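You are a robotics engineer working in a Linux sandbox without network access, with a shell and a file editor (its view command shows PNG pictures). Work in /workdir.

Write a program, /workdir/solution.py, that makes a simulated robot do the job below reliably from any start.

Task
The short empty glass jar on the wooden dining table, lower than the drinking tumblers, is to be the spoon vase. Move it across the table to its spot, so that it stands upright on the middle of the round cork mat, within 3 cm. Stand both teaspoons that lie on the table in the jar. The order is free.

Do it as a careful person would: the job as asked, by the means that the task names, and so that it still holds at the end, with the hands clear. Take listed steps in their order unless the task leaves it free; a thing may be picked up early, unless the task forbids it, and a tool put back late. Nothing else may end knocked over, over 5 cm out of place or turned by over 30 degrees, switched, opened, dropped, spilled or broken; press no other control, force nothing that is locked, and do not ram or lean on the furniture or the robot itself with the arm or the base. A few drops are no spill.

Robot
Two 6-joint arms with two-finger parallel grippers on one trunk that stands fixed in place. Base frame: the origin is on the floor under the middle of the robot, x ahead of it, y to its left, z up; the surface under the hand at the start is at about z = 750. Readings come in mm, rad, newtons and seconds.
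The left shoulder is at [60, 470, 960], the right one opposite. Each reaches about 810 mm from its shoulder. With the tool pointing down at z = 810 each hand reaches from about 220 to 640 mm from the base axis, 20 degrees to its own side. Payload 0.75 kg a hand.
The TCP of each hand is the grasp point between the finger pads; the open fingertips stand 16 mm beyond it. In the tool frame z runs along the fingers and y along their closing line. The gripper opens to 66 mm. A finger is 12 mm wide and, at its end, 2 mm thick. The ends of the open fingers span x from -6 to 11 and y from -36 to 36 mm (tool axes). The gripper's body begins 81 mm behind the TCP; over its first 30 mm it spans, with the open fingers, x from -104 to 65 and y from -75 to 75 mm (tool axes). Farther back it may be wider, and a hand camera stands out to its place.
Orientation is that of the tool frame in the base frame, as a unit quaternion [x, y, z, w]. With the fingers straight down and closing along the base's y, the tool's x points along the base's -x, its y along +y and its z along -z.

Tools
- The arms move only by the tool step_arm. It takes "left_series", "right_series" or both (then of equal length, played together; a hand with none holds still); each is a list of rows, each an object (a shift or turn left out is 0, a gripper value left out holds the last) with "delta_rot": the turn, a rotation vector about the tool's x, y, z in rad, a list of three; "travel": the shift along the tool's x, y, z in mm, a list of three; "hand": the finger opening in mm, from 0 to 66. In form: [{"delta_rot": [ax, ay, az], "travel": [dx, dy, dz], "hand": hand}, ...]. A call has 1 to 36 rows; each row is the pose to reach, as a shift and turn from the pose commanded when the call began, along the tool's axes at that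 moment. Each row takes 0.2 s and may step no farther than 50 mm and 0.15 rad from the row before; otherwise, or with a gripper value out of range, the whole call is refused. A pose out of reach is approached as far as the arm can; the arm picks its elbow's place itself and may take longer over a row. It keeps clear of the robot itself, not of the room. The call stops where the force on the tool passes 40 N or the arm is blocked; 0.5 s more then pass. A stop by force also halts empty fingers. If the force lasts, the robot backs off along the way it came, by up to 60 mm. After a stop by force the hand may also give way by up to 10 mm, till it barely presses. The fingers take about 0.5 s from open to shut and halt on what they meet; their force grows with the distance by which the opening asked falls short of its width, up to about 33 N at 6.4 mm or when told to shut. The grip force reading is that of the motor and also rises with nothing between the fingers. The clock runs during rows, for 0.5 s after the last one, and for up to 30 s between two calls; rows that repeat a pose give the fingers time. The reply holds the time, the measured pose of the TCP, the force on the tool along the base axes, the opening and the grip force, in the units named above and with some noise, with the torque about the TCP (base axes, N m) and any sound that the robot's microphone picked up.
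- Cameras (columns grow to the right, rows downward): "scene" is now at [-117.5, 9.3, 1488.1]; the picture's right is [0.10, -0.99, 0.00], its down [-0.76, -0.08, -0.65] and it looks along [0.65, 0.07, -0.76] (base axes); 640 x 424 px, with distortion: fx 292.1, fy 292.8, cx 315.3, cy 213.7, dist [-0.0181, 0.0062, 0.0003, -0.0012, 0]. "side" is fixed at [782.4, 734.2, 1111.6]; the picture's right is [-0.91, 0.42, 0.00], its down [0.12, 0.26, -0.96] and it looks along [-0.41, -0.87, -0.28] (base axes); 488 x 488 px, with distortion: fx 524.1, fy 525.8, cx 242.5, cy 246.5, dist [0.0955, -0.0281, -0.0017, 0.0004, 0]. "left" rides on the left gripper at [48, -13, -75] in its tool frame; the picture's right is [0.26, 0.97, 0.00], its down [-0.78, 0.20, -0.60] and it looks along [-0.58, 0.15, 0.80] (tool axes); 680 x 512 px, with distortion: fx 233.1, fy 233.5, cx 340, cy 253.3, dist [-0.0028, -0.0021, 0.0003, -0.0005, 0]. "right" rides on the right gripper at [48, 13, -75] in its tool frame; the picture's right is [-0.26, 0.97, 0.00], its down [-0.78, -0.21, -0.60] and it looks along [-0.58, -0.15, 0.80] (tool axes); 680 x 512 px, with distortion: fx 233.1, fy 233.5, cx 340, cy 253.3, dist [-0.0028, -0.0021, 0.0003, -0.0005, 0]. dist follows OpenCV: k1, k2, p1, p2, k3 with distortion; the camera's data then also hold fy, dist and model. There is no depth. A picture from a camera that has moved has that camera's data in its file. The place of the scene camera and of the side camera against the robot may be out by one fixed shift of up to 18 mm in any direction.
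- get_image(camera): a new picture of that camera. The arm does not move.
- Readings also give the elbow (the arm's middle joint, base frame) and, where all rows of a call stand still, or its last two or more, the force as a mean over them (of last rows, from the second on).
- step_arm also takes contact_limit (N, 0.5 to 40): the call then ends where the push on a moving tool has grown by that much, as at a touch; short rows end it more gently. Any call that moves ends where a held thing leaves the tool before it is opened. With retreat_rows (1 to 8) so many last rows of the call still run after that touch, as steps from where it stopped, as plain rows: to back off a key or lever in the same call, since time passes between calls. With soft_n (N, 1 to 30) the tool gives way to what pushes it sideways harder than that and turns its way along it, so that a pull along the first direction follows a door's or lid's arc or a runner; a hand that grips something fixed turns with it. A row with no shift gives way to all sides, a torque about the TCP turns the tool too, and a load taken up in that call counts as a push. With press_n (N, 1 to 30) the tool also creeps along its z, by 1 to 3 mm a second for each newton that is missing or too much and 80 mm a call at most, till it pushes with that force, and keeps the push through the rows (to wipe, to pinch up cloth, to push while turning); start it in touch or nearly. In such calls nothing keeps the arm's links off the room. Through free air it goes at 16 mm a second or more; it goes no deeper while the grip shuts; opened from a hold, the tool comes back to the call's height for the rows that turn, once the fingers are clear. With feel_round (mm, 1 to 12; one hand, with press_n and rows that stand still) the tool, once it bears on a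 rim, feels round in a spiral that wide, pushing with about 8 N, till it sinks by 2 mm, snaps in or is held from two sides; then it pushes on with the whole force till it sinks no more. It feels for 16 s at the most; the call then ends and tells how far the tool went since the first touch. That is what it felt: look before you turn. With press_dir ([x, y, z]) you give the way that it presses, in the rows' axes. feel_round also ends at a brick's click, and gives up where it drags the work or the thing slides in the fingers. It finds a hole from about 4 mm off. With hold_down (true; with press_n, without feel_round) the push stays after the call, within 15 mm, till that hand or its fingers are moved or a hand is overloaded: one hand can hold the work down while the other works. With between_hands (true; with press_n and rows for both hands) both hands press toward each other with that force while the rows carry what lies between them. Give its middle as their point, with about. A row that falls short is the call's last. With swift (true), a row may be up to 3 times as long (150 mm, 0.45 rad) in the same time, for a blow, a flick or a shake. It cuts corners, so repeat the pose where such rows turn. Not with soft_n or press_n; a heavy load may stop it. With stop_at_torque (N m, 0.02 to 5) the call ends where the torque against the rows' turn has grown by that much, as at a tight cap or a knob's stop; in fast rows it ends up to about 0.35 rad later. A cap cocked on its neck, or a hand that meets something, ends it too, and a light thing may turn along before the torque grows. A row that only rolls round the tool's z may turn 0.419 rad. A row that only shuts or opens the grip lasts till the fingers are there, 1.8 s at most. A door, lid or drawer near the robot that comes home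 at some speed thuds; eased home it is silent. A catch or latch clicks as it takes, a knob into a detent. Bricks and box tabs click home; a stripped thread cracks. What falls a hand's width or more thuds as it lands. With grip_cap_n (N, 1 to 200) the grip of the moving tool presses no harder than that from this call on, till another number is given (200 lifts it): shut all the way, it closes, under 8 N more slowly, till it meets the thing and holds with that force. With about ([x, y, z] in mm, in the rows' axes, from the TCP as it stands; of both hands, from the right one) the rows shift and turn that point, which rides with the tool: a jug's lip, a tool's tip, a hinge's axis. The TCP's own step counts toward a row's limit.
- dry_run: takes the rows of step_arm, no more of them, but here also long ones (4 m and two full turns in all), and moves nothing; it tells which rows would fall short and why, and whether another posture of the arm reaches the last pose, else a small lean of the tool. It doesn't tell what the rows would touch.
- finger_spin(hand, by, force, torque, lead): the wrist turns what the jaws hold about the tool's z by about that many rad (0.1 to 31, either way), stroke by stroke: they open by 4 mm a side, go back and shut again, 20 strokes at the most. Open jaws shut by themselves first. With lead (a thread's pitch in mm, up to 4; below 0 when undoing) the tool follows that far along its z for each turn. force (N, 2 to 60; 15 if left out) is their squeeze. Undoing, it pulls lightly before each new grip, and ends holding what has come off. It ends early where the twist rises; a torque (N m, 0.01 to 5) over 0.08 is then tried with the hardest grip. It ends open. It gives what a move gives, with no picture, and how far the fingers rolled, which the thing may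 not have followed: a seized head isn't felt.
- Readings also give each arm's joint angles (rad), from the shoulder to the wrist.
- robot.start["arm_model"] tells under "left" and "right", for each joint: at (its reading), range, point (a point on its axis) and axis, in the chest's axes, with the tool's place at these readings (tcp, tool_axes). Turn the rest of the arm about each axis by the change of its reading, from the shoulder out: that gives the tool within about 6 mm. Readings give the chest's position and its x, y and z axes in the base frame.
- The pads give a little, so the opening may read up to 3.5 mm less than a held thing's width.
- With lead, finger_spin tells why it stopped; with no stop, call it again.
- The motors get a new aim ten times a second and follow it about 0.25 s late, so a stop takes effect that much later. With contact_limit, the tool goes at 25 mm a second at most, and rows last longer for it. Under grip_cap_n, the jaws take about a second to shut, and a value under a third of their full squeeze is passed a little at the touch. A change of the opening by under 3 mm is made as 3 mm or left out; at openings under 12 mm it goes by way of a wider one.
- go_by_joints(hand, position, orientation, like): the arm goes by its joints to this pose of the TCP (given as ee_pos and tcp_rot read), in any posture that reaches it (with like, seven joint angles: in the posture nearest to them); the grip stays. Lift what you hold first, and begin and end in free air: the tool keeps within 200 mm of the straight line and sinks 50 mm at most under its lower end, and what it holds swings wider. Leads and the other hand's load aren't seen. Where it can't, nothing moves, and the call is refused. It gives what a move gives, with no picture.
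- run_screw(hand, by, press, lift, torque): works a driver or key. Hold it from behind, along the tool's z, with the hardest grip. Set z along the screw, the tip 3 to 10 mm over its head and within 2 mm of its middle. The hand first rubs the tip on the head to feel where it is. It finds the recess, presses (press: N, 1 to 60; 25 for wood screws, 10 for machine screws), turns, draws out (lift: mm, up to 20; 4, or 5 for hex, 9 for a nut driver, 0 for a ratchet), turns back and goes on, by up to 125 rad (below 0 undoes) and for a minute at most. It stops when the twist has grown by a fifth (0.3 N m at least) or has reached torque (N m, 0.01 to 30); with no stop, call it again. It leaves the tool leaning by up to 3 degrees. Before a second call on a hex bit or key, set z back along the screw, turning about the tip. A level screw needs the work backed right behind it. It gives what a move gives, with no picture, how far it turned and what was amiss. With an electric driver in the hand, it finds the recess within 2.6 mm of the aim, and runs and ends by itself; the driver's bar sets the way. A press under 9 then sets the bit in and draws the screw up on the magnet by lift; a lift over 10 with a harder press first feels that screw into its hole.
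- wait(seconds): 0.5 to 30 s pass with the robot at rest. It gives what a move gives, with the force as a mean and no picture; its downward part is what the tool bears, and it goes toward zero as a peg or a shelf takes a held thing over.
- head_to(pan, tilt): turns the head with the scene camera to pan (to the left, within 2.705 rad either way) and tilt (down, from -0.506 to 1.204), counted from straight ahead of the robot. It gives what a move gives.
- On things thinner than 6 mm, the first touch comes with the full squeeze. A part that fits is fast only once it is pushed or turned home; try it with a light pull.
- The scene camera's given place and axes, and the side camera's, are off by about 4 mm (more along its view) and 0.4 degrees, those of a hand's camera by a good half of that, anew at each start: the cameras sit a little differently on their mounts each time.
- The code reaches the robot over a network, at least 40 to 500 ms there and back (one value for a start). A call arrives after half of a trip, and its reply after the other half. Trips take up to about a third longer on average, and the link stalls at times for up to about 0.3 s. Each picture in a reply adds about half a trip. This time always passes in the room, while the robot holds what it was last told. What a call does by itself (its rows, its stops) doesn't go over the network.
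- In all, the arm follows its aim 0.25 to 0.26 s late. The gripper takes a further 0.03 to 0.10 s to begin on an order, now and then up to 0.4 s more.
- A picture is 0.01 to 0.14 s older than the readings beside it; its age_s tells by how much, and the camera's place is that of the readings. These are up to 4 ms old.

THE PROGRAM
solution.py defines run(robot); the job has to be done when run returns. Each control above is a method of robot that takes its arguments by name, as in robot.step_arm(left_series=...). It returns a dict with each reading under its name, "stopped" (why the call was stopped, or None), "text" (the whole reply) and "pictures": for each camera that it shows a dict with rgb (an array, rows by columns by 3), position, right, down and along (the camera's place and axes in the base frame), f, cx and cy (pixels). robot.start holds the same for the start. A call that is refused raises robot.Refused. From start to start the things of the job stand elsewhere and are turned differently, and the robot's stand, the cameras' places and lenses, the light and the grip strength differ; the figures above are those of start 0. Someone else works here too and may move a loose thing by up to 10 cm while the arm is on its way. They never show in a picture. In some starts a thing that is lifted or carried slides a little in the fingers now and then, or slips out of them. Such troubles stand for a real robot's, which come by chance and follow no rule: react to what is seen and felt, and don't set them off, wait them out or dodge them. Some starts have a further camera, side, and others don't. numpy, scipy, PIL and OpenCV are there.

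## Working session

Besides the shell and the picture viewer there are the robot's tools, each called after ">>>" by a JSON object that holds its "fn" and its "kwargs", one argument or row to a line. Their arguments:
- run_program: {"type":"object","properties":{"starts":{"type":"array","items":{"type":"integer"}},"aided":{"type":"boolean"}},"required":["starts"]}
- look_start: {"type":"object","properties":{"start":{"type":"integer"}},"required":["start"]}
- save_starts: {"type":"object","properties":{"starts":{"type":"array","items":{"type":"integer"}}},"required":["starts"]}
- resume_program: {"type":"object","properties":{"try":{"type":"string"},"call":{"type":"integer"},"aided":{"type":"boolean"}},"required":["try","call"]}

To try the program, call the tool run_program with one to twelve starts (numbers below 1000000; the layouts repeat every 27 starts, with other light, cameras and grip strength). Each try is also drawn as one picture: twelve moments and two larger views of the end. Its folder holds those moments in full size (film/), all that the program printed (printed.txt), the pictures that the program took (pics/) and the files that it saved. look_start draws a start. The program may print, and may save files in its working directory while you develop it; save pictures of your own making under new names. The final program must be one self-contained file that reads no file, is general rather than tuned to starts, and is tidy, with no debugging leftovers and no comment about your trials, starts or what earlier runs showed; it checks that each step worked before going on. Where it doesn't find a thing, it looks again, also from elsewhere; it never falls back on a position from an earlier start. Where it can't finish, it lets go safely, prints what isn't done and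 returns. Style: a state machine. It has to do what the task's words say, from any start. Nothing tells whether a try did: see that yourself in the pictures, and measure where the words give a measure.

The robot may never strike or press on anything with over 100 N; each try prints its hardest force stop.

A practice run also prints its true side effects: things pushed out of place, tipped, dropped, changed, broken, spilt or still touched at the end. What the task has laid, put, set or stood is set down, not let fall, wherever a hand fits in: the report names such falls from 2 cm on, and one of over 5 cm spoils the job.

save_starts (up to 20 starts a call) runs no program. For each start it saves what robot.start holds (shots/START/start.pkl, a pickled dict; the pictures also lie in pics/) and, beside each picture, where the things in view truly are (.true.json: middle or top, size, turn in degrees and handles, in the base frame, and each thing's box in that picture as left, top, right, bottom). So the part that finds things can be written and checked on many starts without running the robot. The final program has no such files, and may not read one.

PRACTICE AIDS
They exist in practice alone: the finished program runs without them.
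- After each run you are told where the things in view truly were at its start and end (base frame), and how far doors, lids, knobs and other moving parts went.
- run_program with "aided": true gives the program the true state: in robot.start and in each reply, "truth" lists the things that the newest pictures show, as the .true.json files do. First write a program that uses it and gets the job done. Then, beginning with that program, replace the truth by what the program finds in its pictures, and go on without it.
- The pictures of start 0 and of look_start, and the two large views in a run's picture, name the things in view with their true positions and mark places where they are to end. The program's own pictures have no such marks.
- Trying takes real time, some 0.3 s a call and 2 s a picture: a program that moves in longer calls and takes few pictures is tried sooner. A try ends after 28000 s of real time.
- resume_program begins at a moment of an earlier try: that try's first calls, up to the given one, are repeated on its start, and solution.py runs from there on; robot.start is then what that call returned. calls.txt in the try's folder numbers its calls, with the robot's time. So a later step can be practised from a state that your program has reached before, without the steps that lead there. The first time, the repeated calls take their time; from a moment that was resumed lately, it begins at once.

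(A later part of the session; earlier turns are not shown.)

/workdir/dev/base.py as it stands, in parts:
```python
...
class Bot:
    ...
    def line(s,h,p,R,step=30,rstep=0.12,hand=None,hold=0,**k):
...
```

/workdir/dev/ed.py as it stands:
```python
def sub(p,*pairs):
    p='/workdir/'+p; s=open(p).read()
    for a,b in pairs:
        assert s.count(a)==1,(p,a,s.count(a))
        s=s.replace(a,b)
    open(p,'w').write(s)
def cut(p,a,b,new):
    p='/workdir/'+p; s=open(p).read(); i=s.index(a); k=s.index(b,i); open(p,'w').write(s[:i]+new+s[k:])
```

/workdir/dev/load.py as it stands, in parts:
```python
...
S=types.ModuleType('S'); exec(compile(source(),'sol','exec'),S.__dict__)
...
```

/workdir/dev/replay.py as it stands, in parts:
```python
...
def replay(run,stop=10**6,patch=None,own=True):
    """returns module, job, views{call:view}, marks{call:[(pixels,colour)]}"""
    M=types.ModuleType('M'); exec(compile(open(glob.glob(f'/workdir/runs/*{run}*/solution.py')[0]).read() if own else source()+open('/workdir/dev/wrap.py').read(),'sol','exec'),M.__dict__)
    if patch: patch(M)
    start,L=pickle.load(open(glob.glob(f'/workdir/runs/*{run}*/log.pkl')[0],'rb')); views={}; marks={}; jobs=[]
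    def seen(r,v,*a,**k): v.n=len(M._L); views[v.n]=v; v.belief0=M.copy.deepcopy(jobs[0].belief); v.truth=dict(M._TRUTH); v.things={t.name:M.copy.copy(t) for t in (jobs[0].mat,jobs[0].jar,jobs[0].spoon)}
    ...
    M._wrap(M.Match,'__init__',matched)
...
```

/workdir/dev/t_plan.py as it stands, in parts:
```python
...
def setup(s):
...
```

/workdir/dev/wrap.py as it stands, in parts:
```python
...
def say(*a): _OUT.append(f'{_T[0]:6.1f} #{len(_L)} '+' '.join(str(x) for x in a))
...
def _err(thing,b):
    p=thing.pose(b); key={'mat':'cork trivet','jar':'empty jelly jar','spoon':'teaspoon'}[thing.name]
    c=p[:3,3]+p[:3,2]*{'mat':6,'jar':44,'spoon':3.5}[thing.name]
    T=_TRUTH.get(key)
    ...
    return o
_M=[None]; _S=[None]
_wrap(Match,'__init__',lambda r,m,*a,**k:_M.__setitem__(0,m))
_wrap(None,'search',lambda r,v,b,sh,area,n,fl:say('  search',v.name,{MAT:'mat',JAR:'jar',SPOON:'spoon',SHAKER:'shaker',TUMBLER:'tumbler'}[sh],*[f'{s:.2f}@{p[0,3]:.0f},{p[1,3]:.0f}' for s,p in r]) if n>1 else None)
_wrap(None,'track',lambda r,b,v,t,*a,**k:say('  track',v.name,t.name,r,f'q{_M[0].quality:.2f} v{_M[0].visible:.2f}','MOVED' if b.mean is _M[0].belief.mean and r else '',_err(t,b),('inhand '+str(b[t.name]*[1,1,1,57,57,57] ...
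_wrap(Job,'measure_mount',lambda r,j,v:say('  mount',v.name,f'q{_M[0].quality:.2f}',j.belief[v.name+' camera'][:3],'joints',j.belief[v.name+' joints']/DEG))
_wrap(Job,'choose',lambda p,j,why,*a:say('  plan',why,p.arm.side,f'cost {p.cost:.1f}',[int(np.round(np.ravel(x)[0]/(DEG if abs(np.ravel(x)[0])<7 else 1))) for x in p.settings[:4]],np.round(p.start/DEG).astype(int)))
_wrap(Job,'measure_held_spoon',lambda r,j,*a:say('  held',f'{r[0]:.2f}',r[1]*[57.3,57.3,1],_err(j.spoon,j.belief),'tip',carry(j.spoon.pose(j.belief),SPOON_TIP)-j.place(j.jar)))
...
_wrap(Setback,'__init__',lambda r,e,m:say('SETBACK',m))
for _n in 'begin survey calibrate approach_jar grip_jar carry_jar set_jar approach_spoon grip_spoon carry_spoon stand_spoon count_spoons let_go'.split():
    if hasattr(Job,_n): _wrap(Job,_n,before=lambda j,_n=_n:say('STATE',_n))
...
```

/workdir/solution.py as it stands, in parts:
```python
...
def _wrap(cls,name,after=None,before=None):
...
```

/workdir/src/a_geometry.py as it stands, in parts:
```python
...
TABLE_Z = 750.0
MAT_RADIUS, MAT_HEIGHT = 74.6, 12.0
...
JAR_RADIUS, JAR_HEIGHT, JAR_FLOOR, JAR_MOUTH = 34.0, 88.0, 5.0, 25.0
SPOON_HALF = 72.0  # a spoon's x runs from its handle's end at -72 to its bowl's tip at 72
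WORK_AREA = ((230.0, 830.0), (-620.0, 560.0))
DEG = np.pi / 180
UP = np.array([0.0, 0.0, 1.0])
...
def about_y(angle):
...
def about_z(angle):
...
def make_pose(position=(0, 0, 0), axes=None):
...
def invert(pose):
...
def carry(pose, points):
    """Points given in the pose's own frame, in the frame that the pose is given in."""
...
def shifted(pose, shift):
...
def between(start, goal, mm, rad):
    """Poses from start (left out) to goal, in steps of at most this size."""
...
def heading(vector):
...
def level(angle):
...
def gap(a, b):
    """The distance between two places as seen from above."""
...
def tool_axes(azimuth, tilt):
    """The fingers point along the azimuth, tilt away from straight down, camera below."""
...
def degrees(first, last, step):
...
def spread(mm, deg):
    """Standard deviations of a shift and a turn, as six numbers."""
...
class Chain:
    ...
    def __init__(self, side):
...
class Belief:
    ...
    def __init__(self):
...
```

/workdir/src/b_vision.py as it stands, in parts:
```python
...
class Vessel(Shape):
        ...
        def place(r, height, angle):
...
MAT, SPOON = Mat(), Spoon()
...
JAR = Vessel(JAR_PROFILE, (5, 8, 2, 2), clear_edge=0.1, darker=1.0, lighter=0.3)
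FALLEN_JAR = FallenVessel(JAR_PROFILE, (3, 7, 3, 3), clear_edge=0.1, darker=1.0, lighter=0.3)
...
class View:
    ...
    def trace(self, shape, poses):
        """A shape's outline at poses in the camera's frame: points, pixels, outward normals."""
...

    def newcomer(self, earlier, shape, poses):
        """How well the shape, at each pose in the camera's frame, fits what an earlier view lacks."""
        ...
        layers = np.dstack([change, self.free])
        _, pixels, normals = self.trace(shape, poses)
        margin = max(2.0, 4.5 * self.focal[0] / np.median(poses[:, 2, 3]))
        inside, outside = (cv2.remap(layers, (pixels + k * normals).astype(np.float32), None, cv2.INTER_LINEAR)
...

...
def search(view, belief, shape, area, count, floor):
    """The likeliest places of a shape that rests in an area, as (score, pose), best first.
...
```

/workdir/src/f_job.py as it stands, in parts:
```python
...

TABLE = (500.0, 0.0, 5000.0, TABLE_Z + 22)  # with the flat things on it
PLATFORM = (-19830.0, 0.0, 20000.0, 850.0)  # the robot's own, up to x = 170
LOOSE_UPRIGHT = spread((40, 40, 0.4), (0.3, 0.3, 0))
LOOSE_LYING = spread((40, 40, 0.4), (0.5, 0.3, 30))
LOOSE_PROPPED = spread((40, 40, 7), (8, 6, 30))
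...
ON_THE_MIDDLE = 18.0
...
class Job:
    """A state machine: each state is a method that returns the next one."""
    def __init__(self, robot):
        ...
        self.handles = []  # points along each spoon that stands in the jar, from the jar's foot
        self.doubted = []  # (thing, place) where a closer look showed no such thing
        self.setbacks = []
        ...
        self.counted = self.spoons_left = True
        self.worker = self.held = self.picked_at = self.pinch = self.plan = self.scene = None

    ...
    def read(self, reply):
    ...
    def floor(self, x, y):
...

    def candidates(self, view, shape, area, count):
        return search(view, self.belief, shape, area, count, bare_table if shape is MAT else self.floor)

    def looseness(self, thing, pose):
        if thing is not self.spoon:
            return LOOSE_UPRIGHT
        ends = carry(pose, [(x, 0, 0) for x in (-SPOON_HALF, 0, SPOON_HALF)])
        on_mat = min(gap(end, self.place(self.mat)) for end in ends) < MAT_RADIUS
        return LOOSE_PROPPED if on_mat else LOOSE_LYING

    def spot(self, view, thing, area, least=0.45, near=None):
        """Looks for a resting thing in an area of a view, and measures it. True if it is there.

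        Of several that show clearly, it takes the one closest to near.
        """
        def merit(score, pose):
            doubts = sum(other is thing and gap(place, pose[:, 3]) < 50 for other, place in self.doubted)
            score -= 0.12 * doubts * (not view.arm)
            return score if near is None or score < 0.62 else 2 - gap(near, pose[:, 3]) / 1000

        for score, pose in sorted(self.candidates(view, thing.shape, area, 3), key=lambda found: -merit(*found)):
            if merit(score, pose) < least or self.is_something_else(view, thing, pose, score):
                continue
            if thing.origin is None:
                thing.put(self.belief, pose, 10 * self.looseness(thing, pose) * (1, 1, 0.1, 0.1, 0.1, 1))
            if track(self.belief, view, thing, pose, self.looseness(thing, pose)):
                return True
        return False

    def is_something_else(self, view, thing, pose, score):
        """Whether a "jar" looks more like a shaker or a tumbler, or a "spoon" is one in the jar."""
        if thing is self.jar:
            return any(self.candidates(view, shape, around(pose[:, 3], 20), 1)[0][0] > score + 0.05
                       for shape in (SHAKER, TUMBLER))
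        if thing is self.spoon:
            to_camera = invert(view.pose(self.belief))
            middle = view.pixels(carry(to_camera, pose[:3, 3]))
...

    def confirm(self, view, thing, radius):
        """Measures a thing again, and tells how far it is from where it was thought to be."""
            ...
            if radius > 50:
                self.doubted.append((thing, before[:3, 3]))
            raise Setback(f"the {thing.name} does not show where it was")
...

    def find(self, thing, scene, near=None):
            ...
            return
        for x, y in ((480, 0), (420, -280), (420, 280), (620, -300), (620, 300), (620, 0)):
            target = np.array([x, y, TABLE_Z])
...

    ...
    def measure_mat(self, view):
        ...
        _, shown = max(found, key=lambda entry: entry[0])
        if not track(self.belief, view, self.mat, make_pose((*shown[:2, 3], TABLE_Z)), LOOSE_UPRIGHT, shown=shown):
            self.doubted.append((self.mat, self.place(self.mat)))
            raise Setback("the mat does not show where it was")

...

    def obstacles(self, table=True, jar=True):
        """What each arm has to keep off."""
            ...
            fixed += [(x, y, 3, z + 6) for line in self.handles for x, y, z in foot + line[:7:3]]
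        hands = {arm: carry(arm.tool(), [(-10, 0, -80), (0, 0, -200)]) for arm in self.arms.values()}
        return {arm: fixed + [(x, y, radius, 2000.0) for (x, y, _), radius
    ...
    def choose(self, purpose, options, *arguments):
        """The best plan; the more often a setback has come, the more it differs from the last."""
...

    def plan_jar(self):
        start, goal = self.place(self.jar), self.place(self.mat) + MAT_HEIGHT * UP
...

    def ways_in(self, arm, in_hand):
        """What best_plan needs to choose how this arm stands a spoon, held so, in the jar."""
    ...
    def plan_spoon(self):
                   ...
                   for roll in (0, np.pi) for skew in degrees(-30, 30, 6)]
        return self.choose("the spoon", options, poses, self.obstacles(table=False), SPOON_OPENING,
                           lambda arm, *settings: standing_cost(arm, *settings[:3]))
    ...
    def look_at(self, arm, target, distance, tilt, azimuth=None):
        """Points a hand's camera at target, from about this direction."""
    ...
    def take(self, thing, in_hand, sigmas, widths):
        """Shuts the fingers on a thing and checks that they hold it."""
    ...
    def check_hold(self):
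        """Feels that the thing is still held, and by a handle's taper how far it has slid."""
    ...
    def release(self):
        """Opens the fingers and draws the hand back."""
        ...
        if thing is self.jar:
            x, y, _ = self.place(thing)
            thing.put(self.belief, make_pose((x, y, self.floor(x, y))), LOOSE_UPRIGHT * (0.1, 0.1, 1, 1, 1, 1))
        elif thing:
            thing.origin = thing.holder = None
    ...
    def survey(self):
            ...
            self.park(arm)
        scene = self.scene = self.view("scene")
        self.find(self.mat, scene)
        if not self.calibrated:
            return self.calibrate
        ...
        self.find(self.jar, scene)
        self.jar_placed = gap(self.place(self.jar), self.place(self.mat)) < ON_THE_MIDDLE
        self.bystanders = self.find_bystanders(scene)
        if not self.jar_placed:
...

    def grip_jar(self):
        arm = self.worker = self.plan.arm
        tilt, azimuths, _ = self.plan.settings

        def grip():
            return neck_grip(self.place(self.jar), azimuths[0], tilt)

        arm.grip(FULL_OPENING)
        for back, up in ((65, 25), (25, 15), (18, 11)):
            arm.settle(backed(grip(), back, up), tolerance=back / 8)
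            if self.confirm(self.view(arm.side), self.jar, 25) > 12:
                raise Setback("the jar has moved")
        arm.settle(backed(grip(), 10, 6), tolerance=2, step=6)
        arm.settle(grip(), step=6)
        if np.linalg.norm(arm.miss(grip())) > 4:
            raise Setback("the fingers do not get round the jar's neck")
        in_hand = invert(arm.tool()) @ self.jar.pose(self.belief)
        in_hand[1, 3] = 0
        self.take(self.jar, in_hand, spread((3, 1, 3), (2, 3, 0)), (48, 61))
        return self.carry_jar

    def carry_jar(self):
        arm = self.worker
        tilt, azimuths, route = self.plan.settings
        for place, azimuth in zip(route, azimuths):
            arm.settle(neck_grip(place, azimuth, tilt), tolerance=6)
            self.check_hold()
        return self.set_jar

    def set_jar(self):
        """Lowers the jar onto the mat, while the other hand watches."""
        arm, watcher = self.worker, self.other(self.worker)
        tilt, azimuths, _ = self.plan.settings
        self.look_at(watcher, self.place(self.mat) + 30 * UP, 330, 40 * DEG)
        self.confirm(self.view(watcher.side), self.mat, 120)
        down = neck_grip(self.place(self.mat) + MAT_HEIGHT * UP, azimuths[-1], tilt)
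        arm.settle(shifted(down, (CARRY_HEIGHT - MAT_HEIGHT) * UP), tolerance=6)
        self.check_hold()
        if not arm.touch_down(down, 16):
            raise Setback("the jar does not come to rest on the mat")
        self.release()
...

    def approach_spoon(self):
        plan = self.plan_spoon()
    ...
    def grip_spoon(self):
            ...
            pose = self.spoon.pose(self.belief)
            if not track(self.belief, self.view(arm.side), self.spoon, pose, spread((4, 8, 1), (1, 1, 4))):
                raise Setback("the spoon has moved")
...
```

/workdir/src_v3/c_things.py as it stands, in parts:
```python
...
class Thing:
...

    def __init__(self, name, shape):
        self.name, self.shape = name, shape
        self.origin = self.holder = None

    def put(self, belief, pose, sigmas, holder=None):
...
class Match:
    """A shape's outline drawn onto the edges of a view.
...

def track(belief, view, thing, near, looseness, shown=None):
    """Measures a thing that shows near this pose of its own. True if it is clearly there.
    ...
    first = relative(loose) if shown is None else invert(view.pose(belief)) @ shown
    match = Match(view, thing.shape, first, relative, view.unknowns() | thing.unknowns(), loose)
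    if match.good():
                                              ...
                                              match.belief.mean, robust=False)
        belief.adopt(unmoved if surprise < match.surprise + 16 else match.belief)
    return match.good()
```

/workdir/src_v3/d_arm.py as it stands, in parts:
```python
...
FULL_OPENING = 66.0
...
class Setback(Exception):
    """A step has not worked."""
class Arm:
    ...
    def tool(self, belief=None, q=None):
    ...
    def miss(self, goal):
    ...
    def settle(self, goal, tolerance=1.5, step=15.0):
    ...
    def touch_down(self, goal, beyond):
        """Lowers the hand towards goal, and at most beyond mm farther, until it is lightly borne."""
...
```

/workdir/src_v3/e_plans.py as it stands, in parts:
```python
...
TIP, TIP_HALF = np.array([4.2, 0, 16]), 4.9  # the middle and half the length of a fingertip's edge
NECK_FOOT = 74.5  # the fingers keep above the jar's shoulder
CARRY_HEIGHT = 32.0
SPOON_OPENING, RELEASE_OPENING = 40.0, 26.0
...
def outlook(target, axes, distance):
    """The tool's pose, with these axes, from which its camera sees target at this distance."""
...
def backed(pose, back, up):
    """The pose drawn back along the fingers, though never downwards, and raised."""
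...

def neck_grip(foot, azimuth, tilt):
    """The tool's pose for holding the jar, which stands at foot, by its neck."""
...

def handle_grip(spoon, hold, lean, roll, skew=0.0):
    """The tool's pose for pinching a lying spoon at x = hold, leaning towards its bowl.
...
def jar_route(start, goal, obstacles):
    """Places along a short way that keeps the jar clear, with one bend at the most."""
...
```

View /workdir/v/a.jpg

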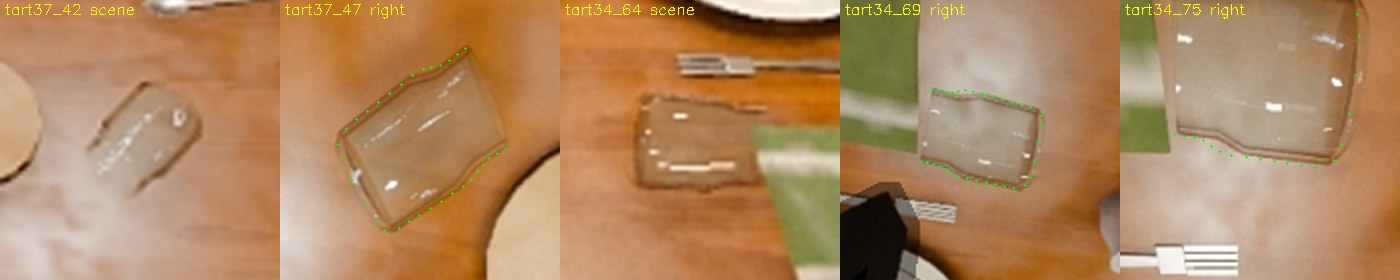

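```bash
cd /workdir && python3 - <<'E'
import sys; sys.path.insert(0,'/workdir/dev')
from ed import *
sub('src/a_geometry.py',("(-620.0, 560.0))","(-620.0, 460.0))"))
p='src/b_vision.py'
cut(p,"    def newcomer","        _, pixels, normals = self.trace(shape, poses)\n        margin",'''    def change(self, earlier):
        """How much each pixel has changed since a view from the same place, from 0 to 1."""
        now, before = (np.log(cv2.GaussianBlur(view.rgb, (0, 0), 0.6) + 25) for view in (self, earlier))
        now -= np.median(now - before, axis=(0, 1))
        near = cv2.getStructuringElement(cv2.MORPH_CROSS, (3, 3))
        change = np.maximum(now - cv2.dilate(before, near), cv2.erode(before, near) - now).max(-1)
        return cv2.GaussianBlur(np.maximum(change, 0) / (np.abs(change) + 0.15), (0, 0), 0.6)

    def without(self, earlier):
        """A copy in which what an earlier view showed alike is hidden."""
        changed = (cv2.blur(self.change(earlier), (9, 9)) > 0.15).astype(np.uint8)
        other = copy.copy(self)
        other.free, other.layers = self.free * cv2.dilate(changed, np.ones((19, 19), np.uint8)), {}
        return other

    def newcomer(self, earlier, shape, poses):
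        """How well the shape, at each pose in the camera's frame, fits what an earlier view lacks."""
        layers = np.dstack([self.change(earlier), self.free])
''')
sub('src/c_things.py',('''    def __init__(self, name, shape):
        self.name, self.shape = name, shape
''','''    def __init__(self, name, shape):
        self.name, self.shape = name, shape
        self.shapes = (shape,)  # the ways it may look
'''),("def track(belief, view, thing, near, looseness, shown=None):","def track(belief, view, thing, shape, near, looseness, shown=None):"),
("Match(view, thing.shape,","Match(view, shape,"),
("else match.belief)\n","else match.belief)\n        thing.shape = shape\n"))
p='src/e_plans.py'
cut(p,"def neck_grip","def handle_grip",'''def neck_grip(tilt, roll=0.0):
    """The tool's pose for holding the jar by its neck, in a frame at the jar's foot.

    The frame's z runs along the jar, and the fingers point along its x.
    """
    axes = tool_axes(0, tilt) @ about_z(roll)
    return make_pose(NECK_FOOT * UP + np.sin(tilt) * np.array([8, 0, TIP_HALF]) - axes @ TIP, axes)


def righting(lying, foot, turn):
    """The jar's frames on its way from lying to standing at foot, turned by so much."""
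    frames = []
    for share in np.linspace(0, 1, 6):
        rise = share * np.pi / 2
        axes = about_z(heading(lying[:, 0]) + share * turn) @ about_y(np.pi / 2 - rise)
        height = RIGHTING_HEIGHT + JAR_RADIUS * np.cos(rise) + JAR_HEIGHT / 2 * np.sin(rise)
        middle = (1 - share) * lying[:3, 3] + share * foot + height * UP
        frames.append(make_pose(middle - JAR_HEIGHT / 2 * axes[:, 2], axes))
    return [lying @ FALLEN_JAR.foot, *frames, shifted(frames[-1], -RIGHTING_HEIGHT * UP)]


''')
sub(p,("CARRY_HEIGHT = 32.0","CARRY_HEIGHT, RIGHTING_HEIGHT = 30.0, 16.0"))
p='src/f_job.py'
sub(p,("TABLE = (500.0, 0.0, 5000.0, TABLE_Z + 22)  # with the flat things on it\n",""),
("self.doubted = []  # (thing, place)","self.doubted = []  # (shape, place)"),
("self.pinch = self.plan = self.scene = None","self.pinch = self.plan = None\n        self.first_scene = self.scene = None"),
("        scene = self.scene = self.view(\"scene\")\n","        scene = self.scene = self.view(\"scene\")\n        self.first_scene = self.first_scene or scene\n"),
("self.doubted.append((thing, before[:3, 3]))","self.doubted.append((thing.shape, before[:3, 3]))"),
("self.doubted.append((self.mat, self.place(self.mat)))","self.doubted.append((MAT, self.place(self.mat)))"),
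("track(self.belief, view, self.mat, make_pose","track(self.belief, view, self.mat, MAT, make_pose"),
("self.spoon, pose, spread((4, 8, 1)","self.spoon, SPOON, pose, spread((4, 8, 1)"),
("        self.jar_placed = gap(self.place(self.jar), self.place(self.mat)) < ON_THE_MIDDLE\n",
 "        self.jar_placed = self.jar.shape is JAR and gap(self.place(self.jar), self.place(self.mat)) < ON_THE_MIDDLE\n"),
("self.obstacles(table=False), SPOON_OPENING","self.obstacles(table=-100), SPOON_OPENING"),
)
cut(p,"    def candidates","    def is_something_else",'''    def candidates(self, view, shape, area, count):
        if shape is FALLEN_JAR and not view.arm:
            view = view.without(self.first_scene)
        return search(view, self.belief, shape, area, count, bare_table if shape is MAT else self.floor)

    def looseness(self, shape, pose):
        if shape in (MAT, JAR):
            return LOOSE_UPRIGHT
        ends = carry(pose, [(x, 0, 0) for x in (-SPOON_HALF, 0, SPOON_HALF)])
        on_mat = min(gap(end, self.place(self.mat)) for end in ends) < MAT_RADIUS
        return LOOSE_PROPPED if on_mat else LOOSE_LYING

    def spot(self, view, thing, area, least=0.45, near=None):
        """Looks for a resting thing in an area of a view, and measures it. True if it is there.

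        Of several spoons that show clearly, it takes the one closest to near.
        """
        def merit(shape, score, pose):
            doubts = sum(other is shape and gap(place, pose[:, 3]) < 50 for other, place in self.doubted)
            score -= 0.12 * doubts * (not view.arm)
            if shape is SPOON and near is not None and score > 0.62:
                return 2 - gap(near, pose[:, 3]) / 1000
            return score

        found = [(shape, *entry) for shape in thing.shapes for entry in self.candidates(view, shape, area, 3)]
        for shape, score, pose in sorted(found, key=lambda entry: -merit(*entry)):
            if merit(shape, score, pose) < least or self.is_something_else(view, thing, pose, score):
                continue
            looseness = self.looseness(shape, pose)
            if thing.origin is None:
                thing.put(self.belief, pose, looseness * (10, 10, 1, 1, 1, 10))
            if track(self.belief, view, thing, shape, pose, looseness):
                return True
        return False

''')
sub(p,('''        for x, y in ((480, 0),''','''        if thing is self.jar:
            thing.shapes = (JAR, FALLEN_JAR)
        for x, y in ((480, 0),'''))
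cut(p,"    def obstacles","        hands = {",'''    def obstacles(self, table=22, jar=True):
        """What each arm has to keep off; table is the height allowed for the flat things on it."""
        fixed = self.bystanders + [PLATFORM, (500, 0, 5000, TABLE_Z + table)]
        if self.jar.origin is not None and not self.jar.holder:
            foot = self.place(self.jar)
            fixed += [(*foot[:2], JAR_RADIUS if self.jar.shape is JAR else 56, foot[2] + JAR_HEIGHT)] * jar
            fixed += [(x, y, 3, z + 6) for line in self.handles for x, y, z in foot + line[:7:3]]
''')
cut(p,"    def plan_jar","    def ways_in",'''    def ways_to_mat(self):
        """Options for taking the standing jar to the mat: a grip, and the jar's frames."""
        start, goal = self.place(self.jar), self.place(self.mat) + MAT_HEIGHT * UP
        route = [np.r_[place[:2], TABLE_Z + CARRY_HEIGHT] for place in jar_route(start, goal, self.bystanders)]
        for arm, first, last in itertools.product(self.arms.values(), degrees(-75, 75, 15), degrees(-30, 30, 30)):
            frames = [make_pose(place, about_z(heading(place - arm.chain.shoulder) + turn)) for place, turn
                      in zip([start, *route, goal], (first, first, (first + last) / 2, last, last))]
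            for tilt in degrees(10, 73, 7):
                yield ((tilt - 30 * DEG) / 0.3) ** 2 + first**2 + last**2, arm, (neck_grip(tilt), frames)

    def ways_to_stand(self):
        """The same for standing the fallen jar up, on the mat if it lies close to it."""
        lying, mat = self.jar.pose(self.belief), self.place(self.mat)
        foot = mat + MAT_HEIGHT * UP if gap(lying[:, 3], mat) < MAT_RADIUS + JAR_RADIUS + 10 else lying[:3, 3]
        for turn in degrees(-180, 180, 20):
            frames = righting(lying, foot, turn)
            for arm, tilt, roll in itertools.product(self.arms.values(), degrees(25, 88, 7), (0, np.pi)):
                yield ((tilt - 60 * DEG) / 0.4) ** 2 + turn**2 + roll / 2, arm, (neck_grip(tilt, roll), frames)

    def plan_jar(self):
        def poses(_, grip, frames):
            way = [frame @ grip for a, b in zip(frames, frames[1:]) for frame in between(a, b, 70, 0.5)]
            return [outlook(carry(frames[0], 50 * UP), (frames[0] @ grip)[:3, :3], 260),
                    frames[0] @ backed(grip, 25, 15), frames[0] @ grip, *way, backed(way[-1], 60, 50)]

        options = self.ways_to_mat() if self.jar.shape is JAR else self.ways_to_stand()
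        return self.choose("the jar", options, poses, self.obstacles(table=0, jar=False), FULL_OPENING)

''')
cut(p,"    def grip_jar","    def approach_spoon",'''    def grip_jar(self):
        arm = self.worker = self.plan.arm
        shape, (grip, frames) = self.jar.shape, self.plan.settings

        def frame():
            pose = self.jar.pose(self.belief)
            return make_pose(pose[:3, 3], frames[0][:3, :3]) if shape is JAR else pose @ shape.foot

        arm.grip(FULL_OPENING)
        for back, up in ((65, 25), (25, 15), (18, 11)):
            arm.settle(frame() @ backed(grip, back, up), tolerance=back / 8)
            if self.confirm(self.view(arm.side), self.jar, 25) > 12 or self.jar.shape is not shape:
                raise Setback("the jar has moved")
        arm.settle(frame() @ backed(grip, 10, 6), tolerance=2, step=6)
        arm.settle(frame() @ grip, step=6)
        if np.linalg.norm(arm.miss(frame() @ grip)) > 4:
            raise Setback("the fingers do not get round the jar's neck")
        in_hand = invert(arm.tool()) @ frame()
        in_hand[1, 3] = 0
        self.take(self.jar, in_hand, spread((3, 1, 3), (2, 3, 0)), (48, 61))
        self.jar.shape, self.jar.shapes = JAR, (JAR, FALLEN_JAR)
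        return self.carry_jar if shape is JAR else self.stand_jar

    def move_jar(self):
        grip, frames = self.plan.settings
        for frame in frames[1:-1]:
            self.worker.settle(frame @ grip, tolerance=6, step=10)
            self.check_hold()

    def stand_jar(self):
        """Turns the fallen jar upright and puts it down."""
        grip, frames = self.plan.settings
        self.move_jar()
        if not self.worker.touch_down(frames[-1] @ grip, 20):
            raise Setback("the jar does not come to rest on its foot")
        self.release()
        return self.survey

    def carry_jar(self):
        self.move_jar()
        return self.set_jar

    def set_jar(self):
        """Lowers the jar onto the mat, while the other hand watches."""
        arm, watcher = self.worker, self.other(self.worker)
        grip, frames = self.plan.settings
        self.look_at(watcher, self.place(self.mat) + 30 * UP, 330, 40 * DEG)
        self.confirm(self.view(watcher.side), self.mat, 120)
        down = make_pose(self.place(self.mat) + MAT_HEIGHT * UP, frames[-1][:3, :3]) @ grip
        arm.settle(shifted(down, (CARRY_HEIGHT - MAT_HEIGHT) * UP), tolerance=6, step=10)
        self.check_hold()
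        if not arm.touch_down(down, 16):
            raise Setback("the jar does not come to rest on the mat")
        self.release()
        self.confirm(self.view(watcher.side), self.jar, 40)
        self.jar.shapes = (self.jar.shape,)
        return self.survey

''')
sub('dev/wrap.py',("{MAT:'mat',","{FALLEN_JAR:'fallen',MAT:'mat',"),("say('  track',v.name,t.name,r","say('  track',v.name,t.name+('-fallen' if a[0] is FALLEN_JAR else ''),r"),
("'spoon':3.5}[thing.name]","'spoon':3.5}[thing.name]-p[:3,2]*10*(thing.shape is FALLEN_JAR)"),
("[int(np.round(np.ravel(x)[0]/(DEG if abs(np.ravel(x)[0])<7 else 1))) for x in p.settings[:4]]","[int(np.round(np.ravel(x)[0]/(DEG if abs(np.ravel(x)[0])<7 else 1))) for x in _set(p)]"),
("_M=[None]; _S=[None]","_M=[None]; _S=[None]\ndef _set(p):\n    s=p.settings\n    return [np.arccos(-s[0][2,2]),np.pi*(s[0][1,1]<0),heading(s[1][0][:,1])-np.pi/2,heading(s[1][-1][:,0])] if np.ndim(s[0])==2 else s[:4]"),
("carry_jar set_jar","carry_jar stand_jar set_jar"))
E
cat > dev/t_plan3.py <<'E'
from t_plan import *
j,g=setup(3); b=j.belief; j.jar.shape=S.FALLEN_JAR; j.bystanders=[]; j.mat.put(b,S.make_pose((500,300,750)),np.ones(6))
for x,y in eval(sys.argv[1]):
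    o=f'{x},{y}:'; t0=time.time()
    for a in range(-180,180,30):
        j.jar.put(b,S.make_pose((x,y,750),S.about_z(a*S.DEG)),np.ones(6))
        try: p=j.plan_jar(); G,F=p.settings; o+=f' {p.arm.side[0]}{p.cost:.0f}/{np.arccos(-G[2,2])/S.DEG:.0f}{"x"*int(G[1,1]<0)}/{(S.heading(F[-1][:,0])/S.DEG-a+180)%360-180:.0f}'
        except S.Setback: o+=' FAIL'
    print(o,f'{(time.time()-t0)/12:.1f}s',flush=True)
E
(python3 dev/t_plan3.py "[(380,-350),(380,-150),(500,-300),(500,-100)]" > /tmp/a.txt & python3 dev/t_plan3.py "[(620,-300),(620,-100),(700,-250),(450,30)]" > /tmp/b.txt; wait); cat /tmp/a.txt /tmp/b.txt
```

```text
380,-350: r4/81/-60 r5/81/60 r2/60/20 r1/60/0 r1/60/0 r2/60/-20 r3/67/-40 r3/67/60 r2/60/40 r1/60/20 r1/60/0 r2/67/-20 0.1s
380,-150: r3/74/-40 r5/74/-80 r5/74/80 r2/60/40 r1/53/20 r2/67/0 r5/74/-40 r6/81/-80 r5/81/60 r3/81/20 r2/67/0 r2/67/-20 0.2s
500,-300: r4/74/-80 r5/74/80 r3/60/60 r1/53/20 r2/67/0 r4/81/-20 r7/88/-40 r7/88/60 r5/81/40 r3/81/20 r1/60/-20 r2/60/-40 0.2s
500,-100: r8/53/-80 r14/60/-120 r11/60/120 r6/53/80 r9/60/20 FAIL FAIL FAIL FAIL FAIL FAIL r5/53/-40 0.5s
620,-300: r15/60/-120 r16/60/140 r10/53/80 r8/60/40 FAIL FAIL FAIL FAIL FAIL FAIL r9/60/-40 r9/60/-80 0.5s
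620,-100: FAIL FAIL FAIL FAIL FAIL FAIL FAIL FAIL FAIL FAIL FAIL FAIL 0.5s
700,-250: FAIL FAIL FAIL FAIL FAIL FAIL FAIL FAIL FAIL FAIL FAIL FAIL 0.5s
450,30: l10/53/80 l14/60/40 FAIL FAIL FAIL FAIL FAIL FAIL l9/60/-40 l11/53/-100 l17/60/-140 l15/60/120 0.6s
```

```bash
cd /workdir && python3 - <<'E'
import sys; sys.path.insert(0,'/workdir/dev')
from ed import *
p='src/e_plans.py'
cut(p,"def neck_grip","def righting",'''def neck_grip(tilt, roll=0.0, azimuth=0.0):
    """The tool's pose for holding the jar by its neck, in a frame at the jar's foot."""
    axes = tool_axes(azimuth, tilt) @ about_z(roll)
    tip = NECK_FOOT * UP + np.sin(tilt) * (8 * level(azimuth) + TIP_HALF * UP)
    return make_pose(tip - axes @ TIP, axes)


''')
p='src/f_job.py'
cut(p,"    def ways_to_stand","    def ways_in",'''    def ways_to_stand(self):
        """The same for the fallen jar: to stand it up or, second best, to draw it nearer first."""
        lying, mat = self.jar.pose(self.belief), self.place(self.mat)
        place = lying[:3, 3]
        foot = mat + MAT_HEIGHT * UP if gap(place, mat) < MAT_RADIUS + JAR_RADIUS + 10 else place
        for arm in self.arms.values():
            ways = [(turn**2, degrees(25, 88, 9), righting(lying, foot, turn)) for turn in degrees(-180, 180, 30)]
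            for pull, turn in itertools.product((90, 160), degrees(-60, 60, 30)):
                goal = np.r_[place[:2], TABLE_Z] + pull * level(heading(arm.chain.shoulder - place) + turn)
                room = min([gap(goal, mat) - MAT_RADIUS] + [gap(point, other) - other[2] for other in self.bystanders
                                                            for point in (goal, (place + goal) / 2)])
                if room > 60:
                    places = (place, place + CARRY_HEIGHT * UP, goal + CARRY_HEIGHT * UP, goal)
                    frames = [make_pose(point, lying[:3, :3]) @ FALLEN_JAR.foot for point in places]
                    ways.append((18 + turn**2 - pull / 60, degrees(40, 145, 15), frames))
            for (cost, tilts, frames), roll, lean in itertools.product(ways, (0, np.pi), degrees(-30, 30, 15)):
                for tilt in tilts:
                    yield (cost + ((tilt - 65 * DEG) / 0.6) ** 2 + roll / 2 + (lean / 0.4) ** 2, arm,
                           (neck_grip(tilt, roll, lean), frames))

    def plan_jar(self):
        upright = self.jar.shape is JAR

        def poses(_, grip, frames):
            way = [frame @ grip for a, b in zip(frames, frames[1:]) for frame in between(a, b, 70, 0.5)]
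            return [outlook(carry(frames[0], 50 * UP), (frames[0] @ grip)[:3, :3], 260 if upright else 210),
                    frames[0] @ backed(grip, 25, 15), frames[0] @ grip, *way, backed(way[-1], 60, 50)]

        options = self.ways_to_mat() if upright else self.ways_to_stand()
        return self.choose("the jar", options, poses, self.obstacles(table=0, jar=False), FULL_OPENING)

''')
sub(p,('''            x, y, _ = self.place(thing)
            thing.put(self.belief, make_pose((x, y, self.floor(x, y))), LOOSE_UPRIGHT * (0.1, 0.1, 1, 1, 1, 1))
''','''            pose = thing.pose(self.belief)
            x, y, _ = carry(pose, JAR_HEIGHT / 2 * UP)
            thing.shape = JAR if pose[2, 2] > 0.7 else FALLEN_JAR
            pose = make_pose((x, y, self.floor(x, y)), about_z(heading(pose[:, 2]) * (thing.shape is FALLEN_JAR)))
            thing.put(self.belief, pose, self.looseness(thing.shape, pose) * (0.1, 0.1, 1, 1, 1, 1))
'''),('''"""Turns the fallen jar upright and puts it down."""''','''"""Turns the fallen jar upright, or draws it nearer, and puts it down."""'''),
("the jar does not come to rest on its foot","the fallen jar does not come to rest"))
E
sed -i 's|o+=f. {p.arm.side\[0\]}{p.cost:.0f}/.*$|o+=f" {p.arm.side[0]}{p.cost:.0f}{chr(70)*(len(F)==4)}/{np.arccos(-G[2,2])/S.DEG:.0f}"|' dev/t_plan3.py
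(python3 dev/t_plan3.py "[(380,-150),(500,-300),(500,-100),(560,-200)]" > /tmp/a.txt & python3 dev/t_plan3.py "[(620,-300),(620,-100),(700,-250),(450,30)]" > /tmp/b.txt; wait); cat /tmp/a.txt /tmp/b.txt
```

```text
380,-150: r3/70 r5/79 r5/70 r2/52 r2/43 r1/61 r4/70 r5/79 r4/79 r2/79 r1/61 r2/70 0.5s
500,-300: r5/70 r5/79 r3/61 r2/52 r1/61 r2/79 r5/79 r6/88 r3/79 r2/70 r2/52 r2/52 0.5s
500,-100: r7/52 r11/61 r10/70 r6/52 r5/52 r6/88 r13/88 r20F/115 r19F/115 r9/88 r5/79 r5/52 1.3s
560,-200: r8/52 r11/61 r7/52 r5/52 r5/61 r8/88 r17/88 r20F/115 r15/88 r7/88 r5/61 r5/61 1.2s
620,-300: r12/70 r12/61 r7/52 r5/52 r6/79 r13/88 r20F/115 r20F/115 r15/88 r7/88 r5/52 r6/52 1.3s
620,-100: r17F/55 r20F/55 r18F/55 r16/70 r15/79 r30F/115 r26F/145 r27F/130 r25F/145 r29F/130 r17/88 r16/61 1.9s
700,-250: r18F/55 r19F/55 r18F/55 r16/70 r23/88 r29F/145 r26F/145 r29F/145 r28F/145 r30F/115 r15/70 r20/70 1.9s
450,30: l6/52 l5/61 l7/88 r15/70 r11/52 r12/79 l15/88 l6/79 l5/52 l7/52 l13/61 r10/79 1.4s
```

```bash
cd /workdir && python3 - <<'E'
import sys; sys.path.insert(0,'/workdir/dev')
from ed import *
sub('src/e_plans.py',("    tip = NECK_FOOT * UP + np.sin(tilt) * (8 * level(azimuth) + TIP_HALF * UP)\n","    height = NECK_FOOT + TIP_HALF * np.sin(tilt) + 14 * max(-np.cos(tilt), 0)\n    tip = height * UP + 8 * np.sin(tilt) * level(azimuth)\n"))
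sub('src/f_job.py',("degrees(40, 145, 15)","degrees(40, 130, 15)"),("(48, 61))","(48, 62))"))
E
cat > dev/lay.py <<'E'

import os as _os
_seed=int(_os.getcwd().split('start')[-1].split('_')[0]) if 'start' in _os.getcwd() else 0
_laid=[False]; _fetched=[_seed%4!=0]
_w=Job.ways_to_mat; _c=Job.carry_jar; _ws=Job.ways_to_stand; _sj=Job.set_jar
def _ways(j):
    if _laid[0]: yield from _w(j); return
    p=j.place(j.jar); want=_seed*137*DEG
    for d in degrees(-180,150,30):
        for turn in degrees(-180,180,30):
            F=righting(make_pose(p,about_z(want+d)),p,turn)[::-1]
            for tilt in degrees(25,79,9): yield 6*abs(d)+.3*turn**2,j.arms['right'],(neck_grip(tilt),F)
def _carry(j):
    if _laid[0]: return _c(j)
    _laid[0]=True; r=j.stand_jar(); say('LAID'); return r
def _stand(j):
    for c,a,(G,F) in _ws(j):
        if _fetched[0]: yield c,a,(G,F)
        elif len(F)==4: yield c+20*(G[2,2]<0.3),a,(G,F)
def _set_jar(j): _sj(j)
Job.ways_to_mat=_ways; Job.carry_jar=_carry; Job.ways_to_stand=_stand; Job.set_jar=_set_jar
_wrap(Job,'stand_jar',lambda r,j:_fetched.__setitem__(0,_fetched[0] or j.plan.settings[1][0][2,2]<.5))
E
python3 dev/build.py && cat dev/lay.py >> solution.py && python3 -c "import ast;ast.parse(open('/workdir/solution.py').read())"
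```

```text
(no output)
```

>>> {"fn": "run_program", "kwargs": {
  "starts": [42,43,44,45,49,50],
  "aided": true
}}

```text
start 42: the program ran to its end; ended at 337 s after 156 calls; force stops 0; side effects: none; picture: runs/014_start42/film.png
truly, at the start (base frame, mm): empty jelly jar middle [570.0, -239.0, 794.0], turned -139.0 degrees; cork trivet middle [487.0, 18.0, 756.0], turned 121.0 degrees; teaspoon middle [481.0, 224.0, 753.0], turned -157.0 degrees; teaspoon middle [435.0, -171.0, 753.0], turned -165.0 degrees
truly, at the end (base frame, mm): empty jelly jar middle [489.0, 18.0, 806.0], turned -157.0 degrees; cork trivet middle [487.0, 18.0, 756.0], turned 121.0 degrees; teaspoon middle [481.0, 224.0, 753.0], turned -157.0 degrees; window stand middle [3260.0, 2550.0, 390.0], turned 0.0 degrees; teaspoon middle [435.0, -171.0, 753.0], turned -165.0 degrees; pepper shaker middle [768.0, -160.0, 792.0], turned 90.0 degrees; tumbler middle [810.0, 80.0, 808.0], turned 90.0 degrees; salt shaker middle [768.0, -220.0, 792.0], turned 90.0 degrees
Setback: the jar does not show where it was.
Setback: the jar does not show where it was.
Setback: the jar does not show where it was.
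Setback: the jar does not show where it was.
Not done: the jar is not on the middle of the mat; only 0 of the 2 teaspoons seen standing in the jar

start 43: the program ran to its end; ended at 373 s after 179 calls; force stops 0; side effects: none; picture: runs/014_start43/film.png
truly, at the start (base frame, mm): empty jelly jar middle [427.0, -299.0, 794.0], turned -17.0 degrees; cork trivet middle [440.0, 33.0, 756.0], turned -23.0 degrees; teaspoon middle [490.0, 222.0, 753.0], turned -84.0 degrees; window stand middle [3310.0, 2500.0, 390.0], turned 0.0 degrees; teaspoon middle [472.0, -174.0, 753.0], turned 171.0 degrees; pepper shaker middle [602.0, -210.0, 792.0], turned 90.0 degrees; salt shaker middle [602.0, -270.0, 792.0], turned 90.0 degrees
truly, at the end (base frame, mm): empty jelly jar middle [442.0, 33.0, 806.0], turned -3.0 degrees; cork trivet middle [440.0, 33.0, 756.0], turned -23.0 degrees; teaspoon middle [490.0, 222.0, 753.0], turned -84.0 degrees; window stand middle [3310.0, 2500.0, 390.0], turned 0.0 degrees; teaspoon middle [472.0, -174.0, 753.0], turned 171.0 degrees; pepper shaker middle [602.0, -210.0, 792.0], turned 90.0 degrees; salt shaker middle [602.0, -270.0, 792.0], turned 90.0 degrees
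Setback: the jar does not show where it was.
Setback: the jar does not show where it was.
Setback: the jar has moved.
Setback: the jar does not show where it was.
Not done: the jar is not on the middle of the mat; only 0 of the 2 teaspoons seen standing in the jar

start 44: the program ran to its end; ended at 522 s after 154 calls; force stops 0; side effects: jar h tipped; picture: runs/014_start44/film.png
truly, at the start (base frame, mm): empty jelly jar middle [553.0, -354.0, 794.0], turned 10.0 degrees; cork trivet middle [529.0, -40.0, 756.0], turned 4.0 degrees; teaspoon middle [514.0, 209.0, 753.0], turned 103.0 degrees; teaspoon middle [474.0, -207.0, 753.0], turned -167.0 degrees; salt shaker middle [651.0, -320.0, 792.0], turned 90.0 degrees; pepper shaker middle [651.0, -260.0, 792.0], turned 90.0 degrees
truly, at the end (base frame, mm): empty jelly jar middle [557.0, -355.0, 784.0], turned -4.0 degrees; cork trivet middle [529.0, -40.0, 756.0], turned 4.0 degrees; teaspoon middle [514.0, 209.0, 753.0], turned 103.0 degrees; window stand middle [3310.0, 2450.0, 390.0], turned 0.0 degrees; teaspoon middle [474.0, -207.0, 753.0], turned -167.0 degrees; napkin middle [460.0, -600.0, 752.0], its own corners [[536.0, -677.0, 751.0], [537.0, -670.0, 752.0], [531.0, -672.0, 753.0], [530.0, -673.0, 754.0]], 26% lying open; fork middle [600.0, -580.0, 752.0], turned 90.0 degrees
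Setback: no jar is to be seen.
Setback: the jar does not show where it was.
Setback: no jar is to be seen.
Setback: no jar is to be seen.
Setback: no jar is to be seen.
Setback: no jar is to be seen.
Not done: the jar is not on the middle of the mat; only 0 of the 2 teaspoons seen standing in the jar

start 45: the program ran to its end; ended at 275 s after 79 calls; force stops 0; side effects: none; picture: runs/014_start45/film.png
truly, at the start (base frame, mm): empty jelly jar middle [476.0, -324.0, 794.0], turned 105.0 degrees; cork trivet middle [468.0, 40.0, 756.0], turned -87.0 degrees; teaspoon middle [409.0, 205.0, 753.0], turned -66.0 degrees; teaspoon middle [511.0, -190.0, 753.0], turned 7.0 degrees; napkin middle [360.0, -500.0, 752.0], its own corners [[436.0, -577.0, 751.0], [437.0, -570.0, 752.0], [431.0, -572.0, 753.0], [430.0, -573.0, 754.0]], 26% lying open; fork middle [500.0, -480.0, 752.0], turned 90.0 degrees; supper plate middle [650.0, -480.0, 761.0], turned 90.0 degrees
truly, at the end (base frame, mm): empty jelly jar middle [476.0, -324.0, 794.0], turned 105.0 degrees; cork trivet middle [468.0, 40.0, 756.0], turned -87.0 degrees; teaspoon middle [409.0, 205.0, 753.0], turned -66.0 degrees; teaspoon middle [511.0, -190.0, 753.0], turned 7.0 degrees; supper plate middle [650.0, -480.0, 761.0], turned 90.0 degrees; tumbler middle [780.0, -320.0, 808.0], turned 90.0 degrees; fork middle [500.0, -480.0, 752.0], turned 90.0 degrees; salt shaker middle [721.0, -220.0, 792.0], turned 90.0 degrees; pepper shaker middle [721.0, -160.0, 792.0], turned 90.0 degrees; napkin middle [360.0, -500.0, 752.0], its own corners [[436.0, -577.0, 751.0], [437.0, -570.0, 752.0], [431.0, -572.0, 753.0], [430.0, -573.0, 754.0]], 26% lying open; fork middle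 [920.0, -200.0, 752.0], turned -180.0 degrees; popcorn bowl middle [970.0, -500.0, 800.0], turned 90.0 degrees
Setback: the jar does not show where it was.
Setback: the jar does not show where it was.
Setback: the jar does not show where it was.
Setback: the jar does not show where it was.
Setback: the jar does not show where it was.
Not done: the jar is not on the middle of the mat; only 0 of the 2 teaspoons seen standing in the jar

start 49: the program ran to its end; ended at 193 s after 77 calls; force stops 0; side effects: none; picture: runs/014_start49/film.png
truly, at the start (base frame, mm): empty jelly jar middle [396.0, -335.0, 794.0], turned -100.0 degrees; cork trivet middle [384.0, -31.0, 756.0], turned -45.0 degrees; teaspoon middle [503.0, 165.0, 753.0], turned 103.0 degrees; teaspoon middle [336.0, -267.0, 753.0], turned 2.0 degrees; pepper shaker middle [546.0, -210.0, 792.0], turned 90.0 degrees; salt shaker middle [546.0, -270.0, 792.0], turned 90.0 degrees
truly, at the end (base frame, mm): empty jelly jar middle [396.0, -335.0, 794.0], turned -100.0 degrees; cork trivet middle [384.0, -31.0, 756.0], turned -45.0 degrees; teaspoon middle [503.0, 165.0, 753.0], turned 103.0 degrees; window stand middle [3209.0, 2501.0, 390.0], turned 0.0 degrees; teaspoon middle [336.0, -267.0, 753.0], turned 2.0 degrees; salt shaker middle [546.0, -270.0, 792.0], turned 90.0 degrees; pepper shaker middle [546.0, -210.0, 792.0], turned 90.0 degrees; napkin middle [360.0, -550.0, 752.0], its own corners [[436.0, -627.0, 751.0], [437.0, -620.0, 752.0], [432.0, -622.0, 753.0], [430.0, -623.0, 754.0]], 26% lying open; fork middle [500.0, -530.0, 752.0], turned 90.0 degrees; supper plate middle [650.0, -530.0, 761.0], turned 90.0 degrees
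Setback: the jar does not show where it was.
Setback: the jar does not show where it was.
Setback: the jar does not show where it was.
Setback: the jar does not show where it was.
Setback: the jar does not show where it was.
Not done: the jar is not on the middle of the mat; only 0 of the 2 teaspoons seen standing in the jar

start 50: the program ran to its end; ended at 375 s after 132 calls; force stops 0; side effects: jar h tipped; picture: runs/014_start50/film.png
truly, at the start (base frame, mm): empty jelly jar middle [427.0, -406.0, 794.0], turned -136.0 degrees; cork trivet middle [399.0, -77.0, 756.0], turned 98.0 degrees; teaspoon middle [542.0, 156.0, 753.0], turned 15.0 degrees; teaspoon middle [443.0, -264.0, 753.0], turned -166.0 degrees; napkin middle [360.0, -550.0, 752.0], its own corners [[436.0, -627.0, 751.0], [437.0, -620.0, 752.0], [431.0, -622.0, 753.0], [430.0, -623.0, 754.0]], 26% lying open; salt shaker middle [600.0, -321.0, 792.0], turned 90.0 degrees; fork middle [500.0, -530.0, 752.0], turned 90.0 degrees; pepper shaker middle [600.0, -261.0, 792.0], turned 90.0 degrees; supper plate middle [650.0, -530.0, 761.0], turned 90.0 degrees
truly, at the end (base frame, mm): empty jelly jar middle [328.0, -393.0, 784.0], turned -81.0 degrees; cork trivet middle [399.0, -77.0, 756.0], turned 98.0 degrees; teaspoon middle [542.0, 156.0, 753.0], turned 15.0 degrees; window stand middle [3210.0, 2500.0, 390.0], turned 0.0 degrees; teaspoon middle [443.0, -264.0, 753.0], turned -166.0 degrees; salt shaker middle [600.0, -321.0, 792.0], turned 90.0 degrees; fork middle [500.0, -530.0, 752.0], turned 90.0 degrees; napkin middle [360.0, -550.0, 752.0], its own corners [[436.0, -627.0, 751.0], [437.0, -620.0, 752.0], [431.0, -622.0, 753.0], [430.0,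 -623.0, 754.0]], 26% lying open; pepper shaker middle [600.0, -261.0, 792.0], turned 90.0 degrees; supper plate middle [650.0, -530.0, 761.0], turned 90.0 degrees; tumbler middle [780.0, -370.0, 808.0], turned 90.0 degrees
Setback: the jar does not show where it was.
Setback: the jar does not show where it was.
Setback: the jar does not show where it was.
Setback: no jar is to be seen.
Setback: no jar is to be seen.
Setback: the jar does not show where it was.
Setback: the jar does not show where it was.
Not done: the jar is not on the middle of the mat; only 0 of the 2 teaspoons seen standing in the jar
```

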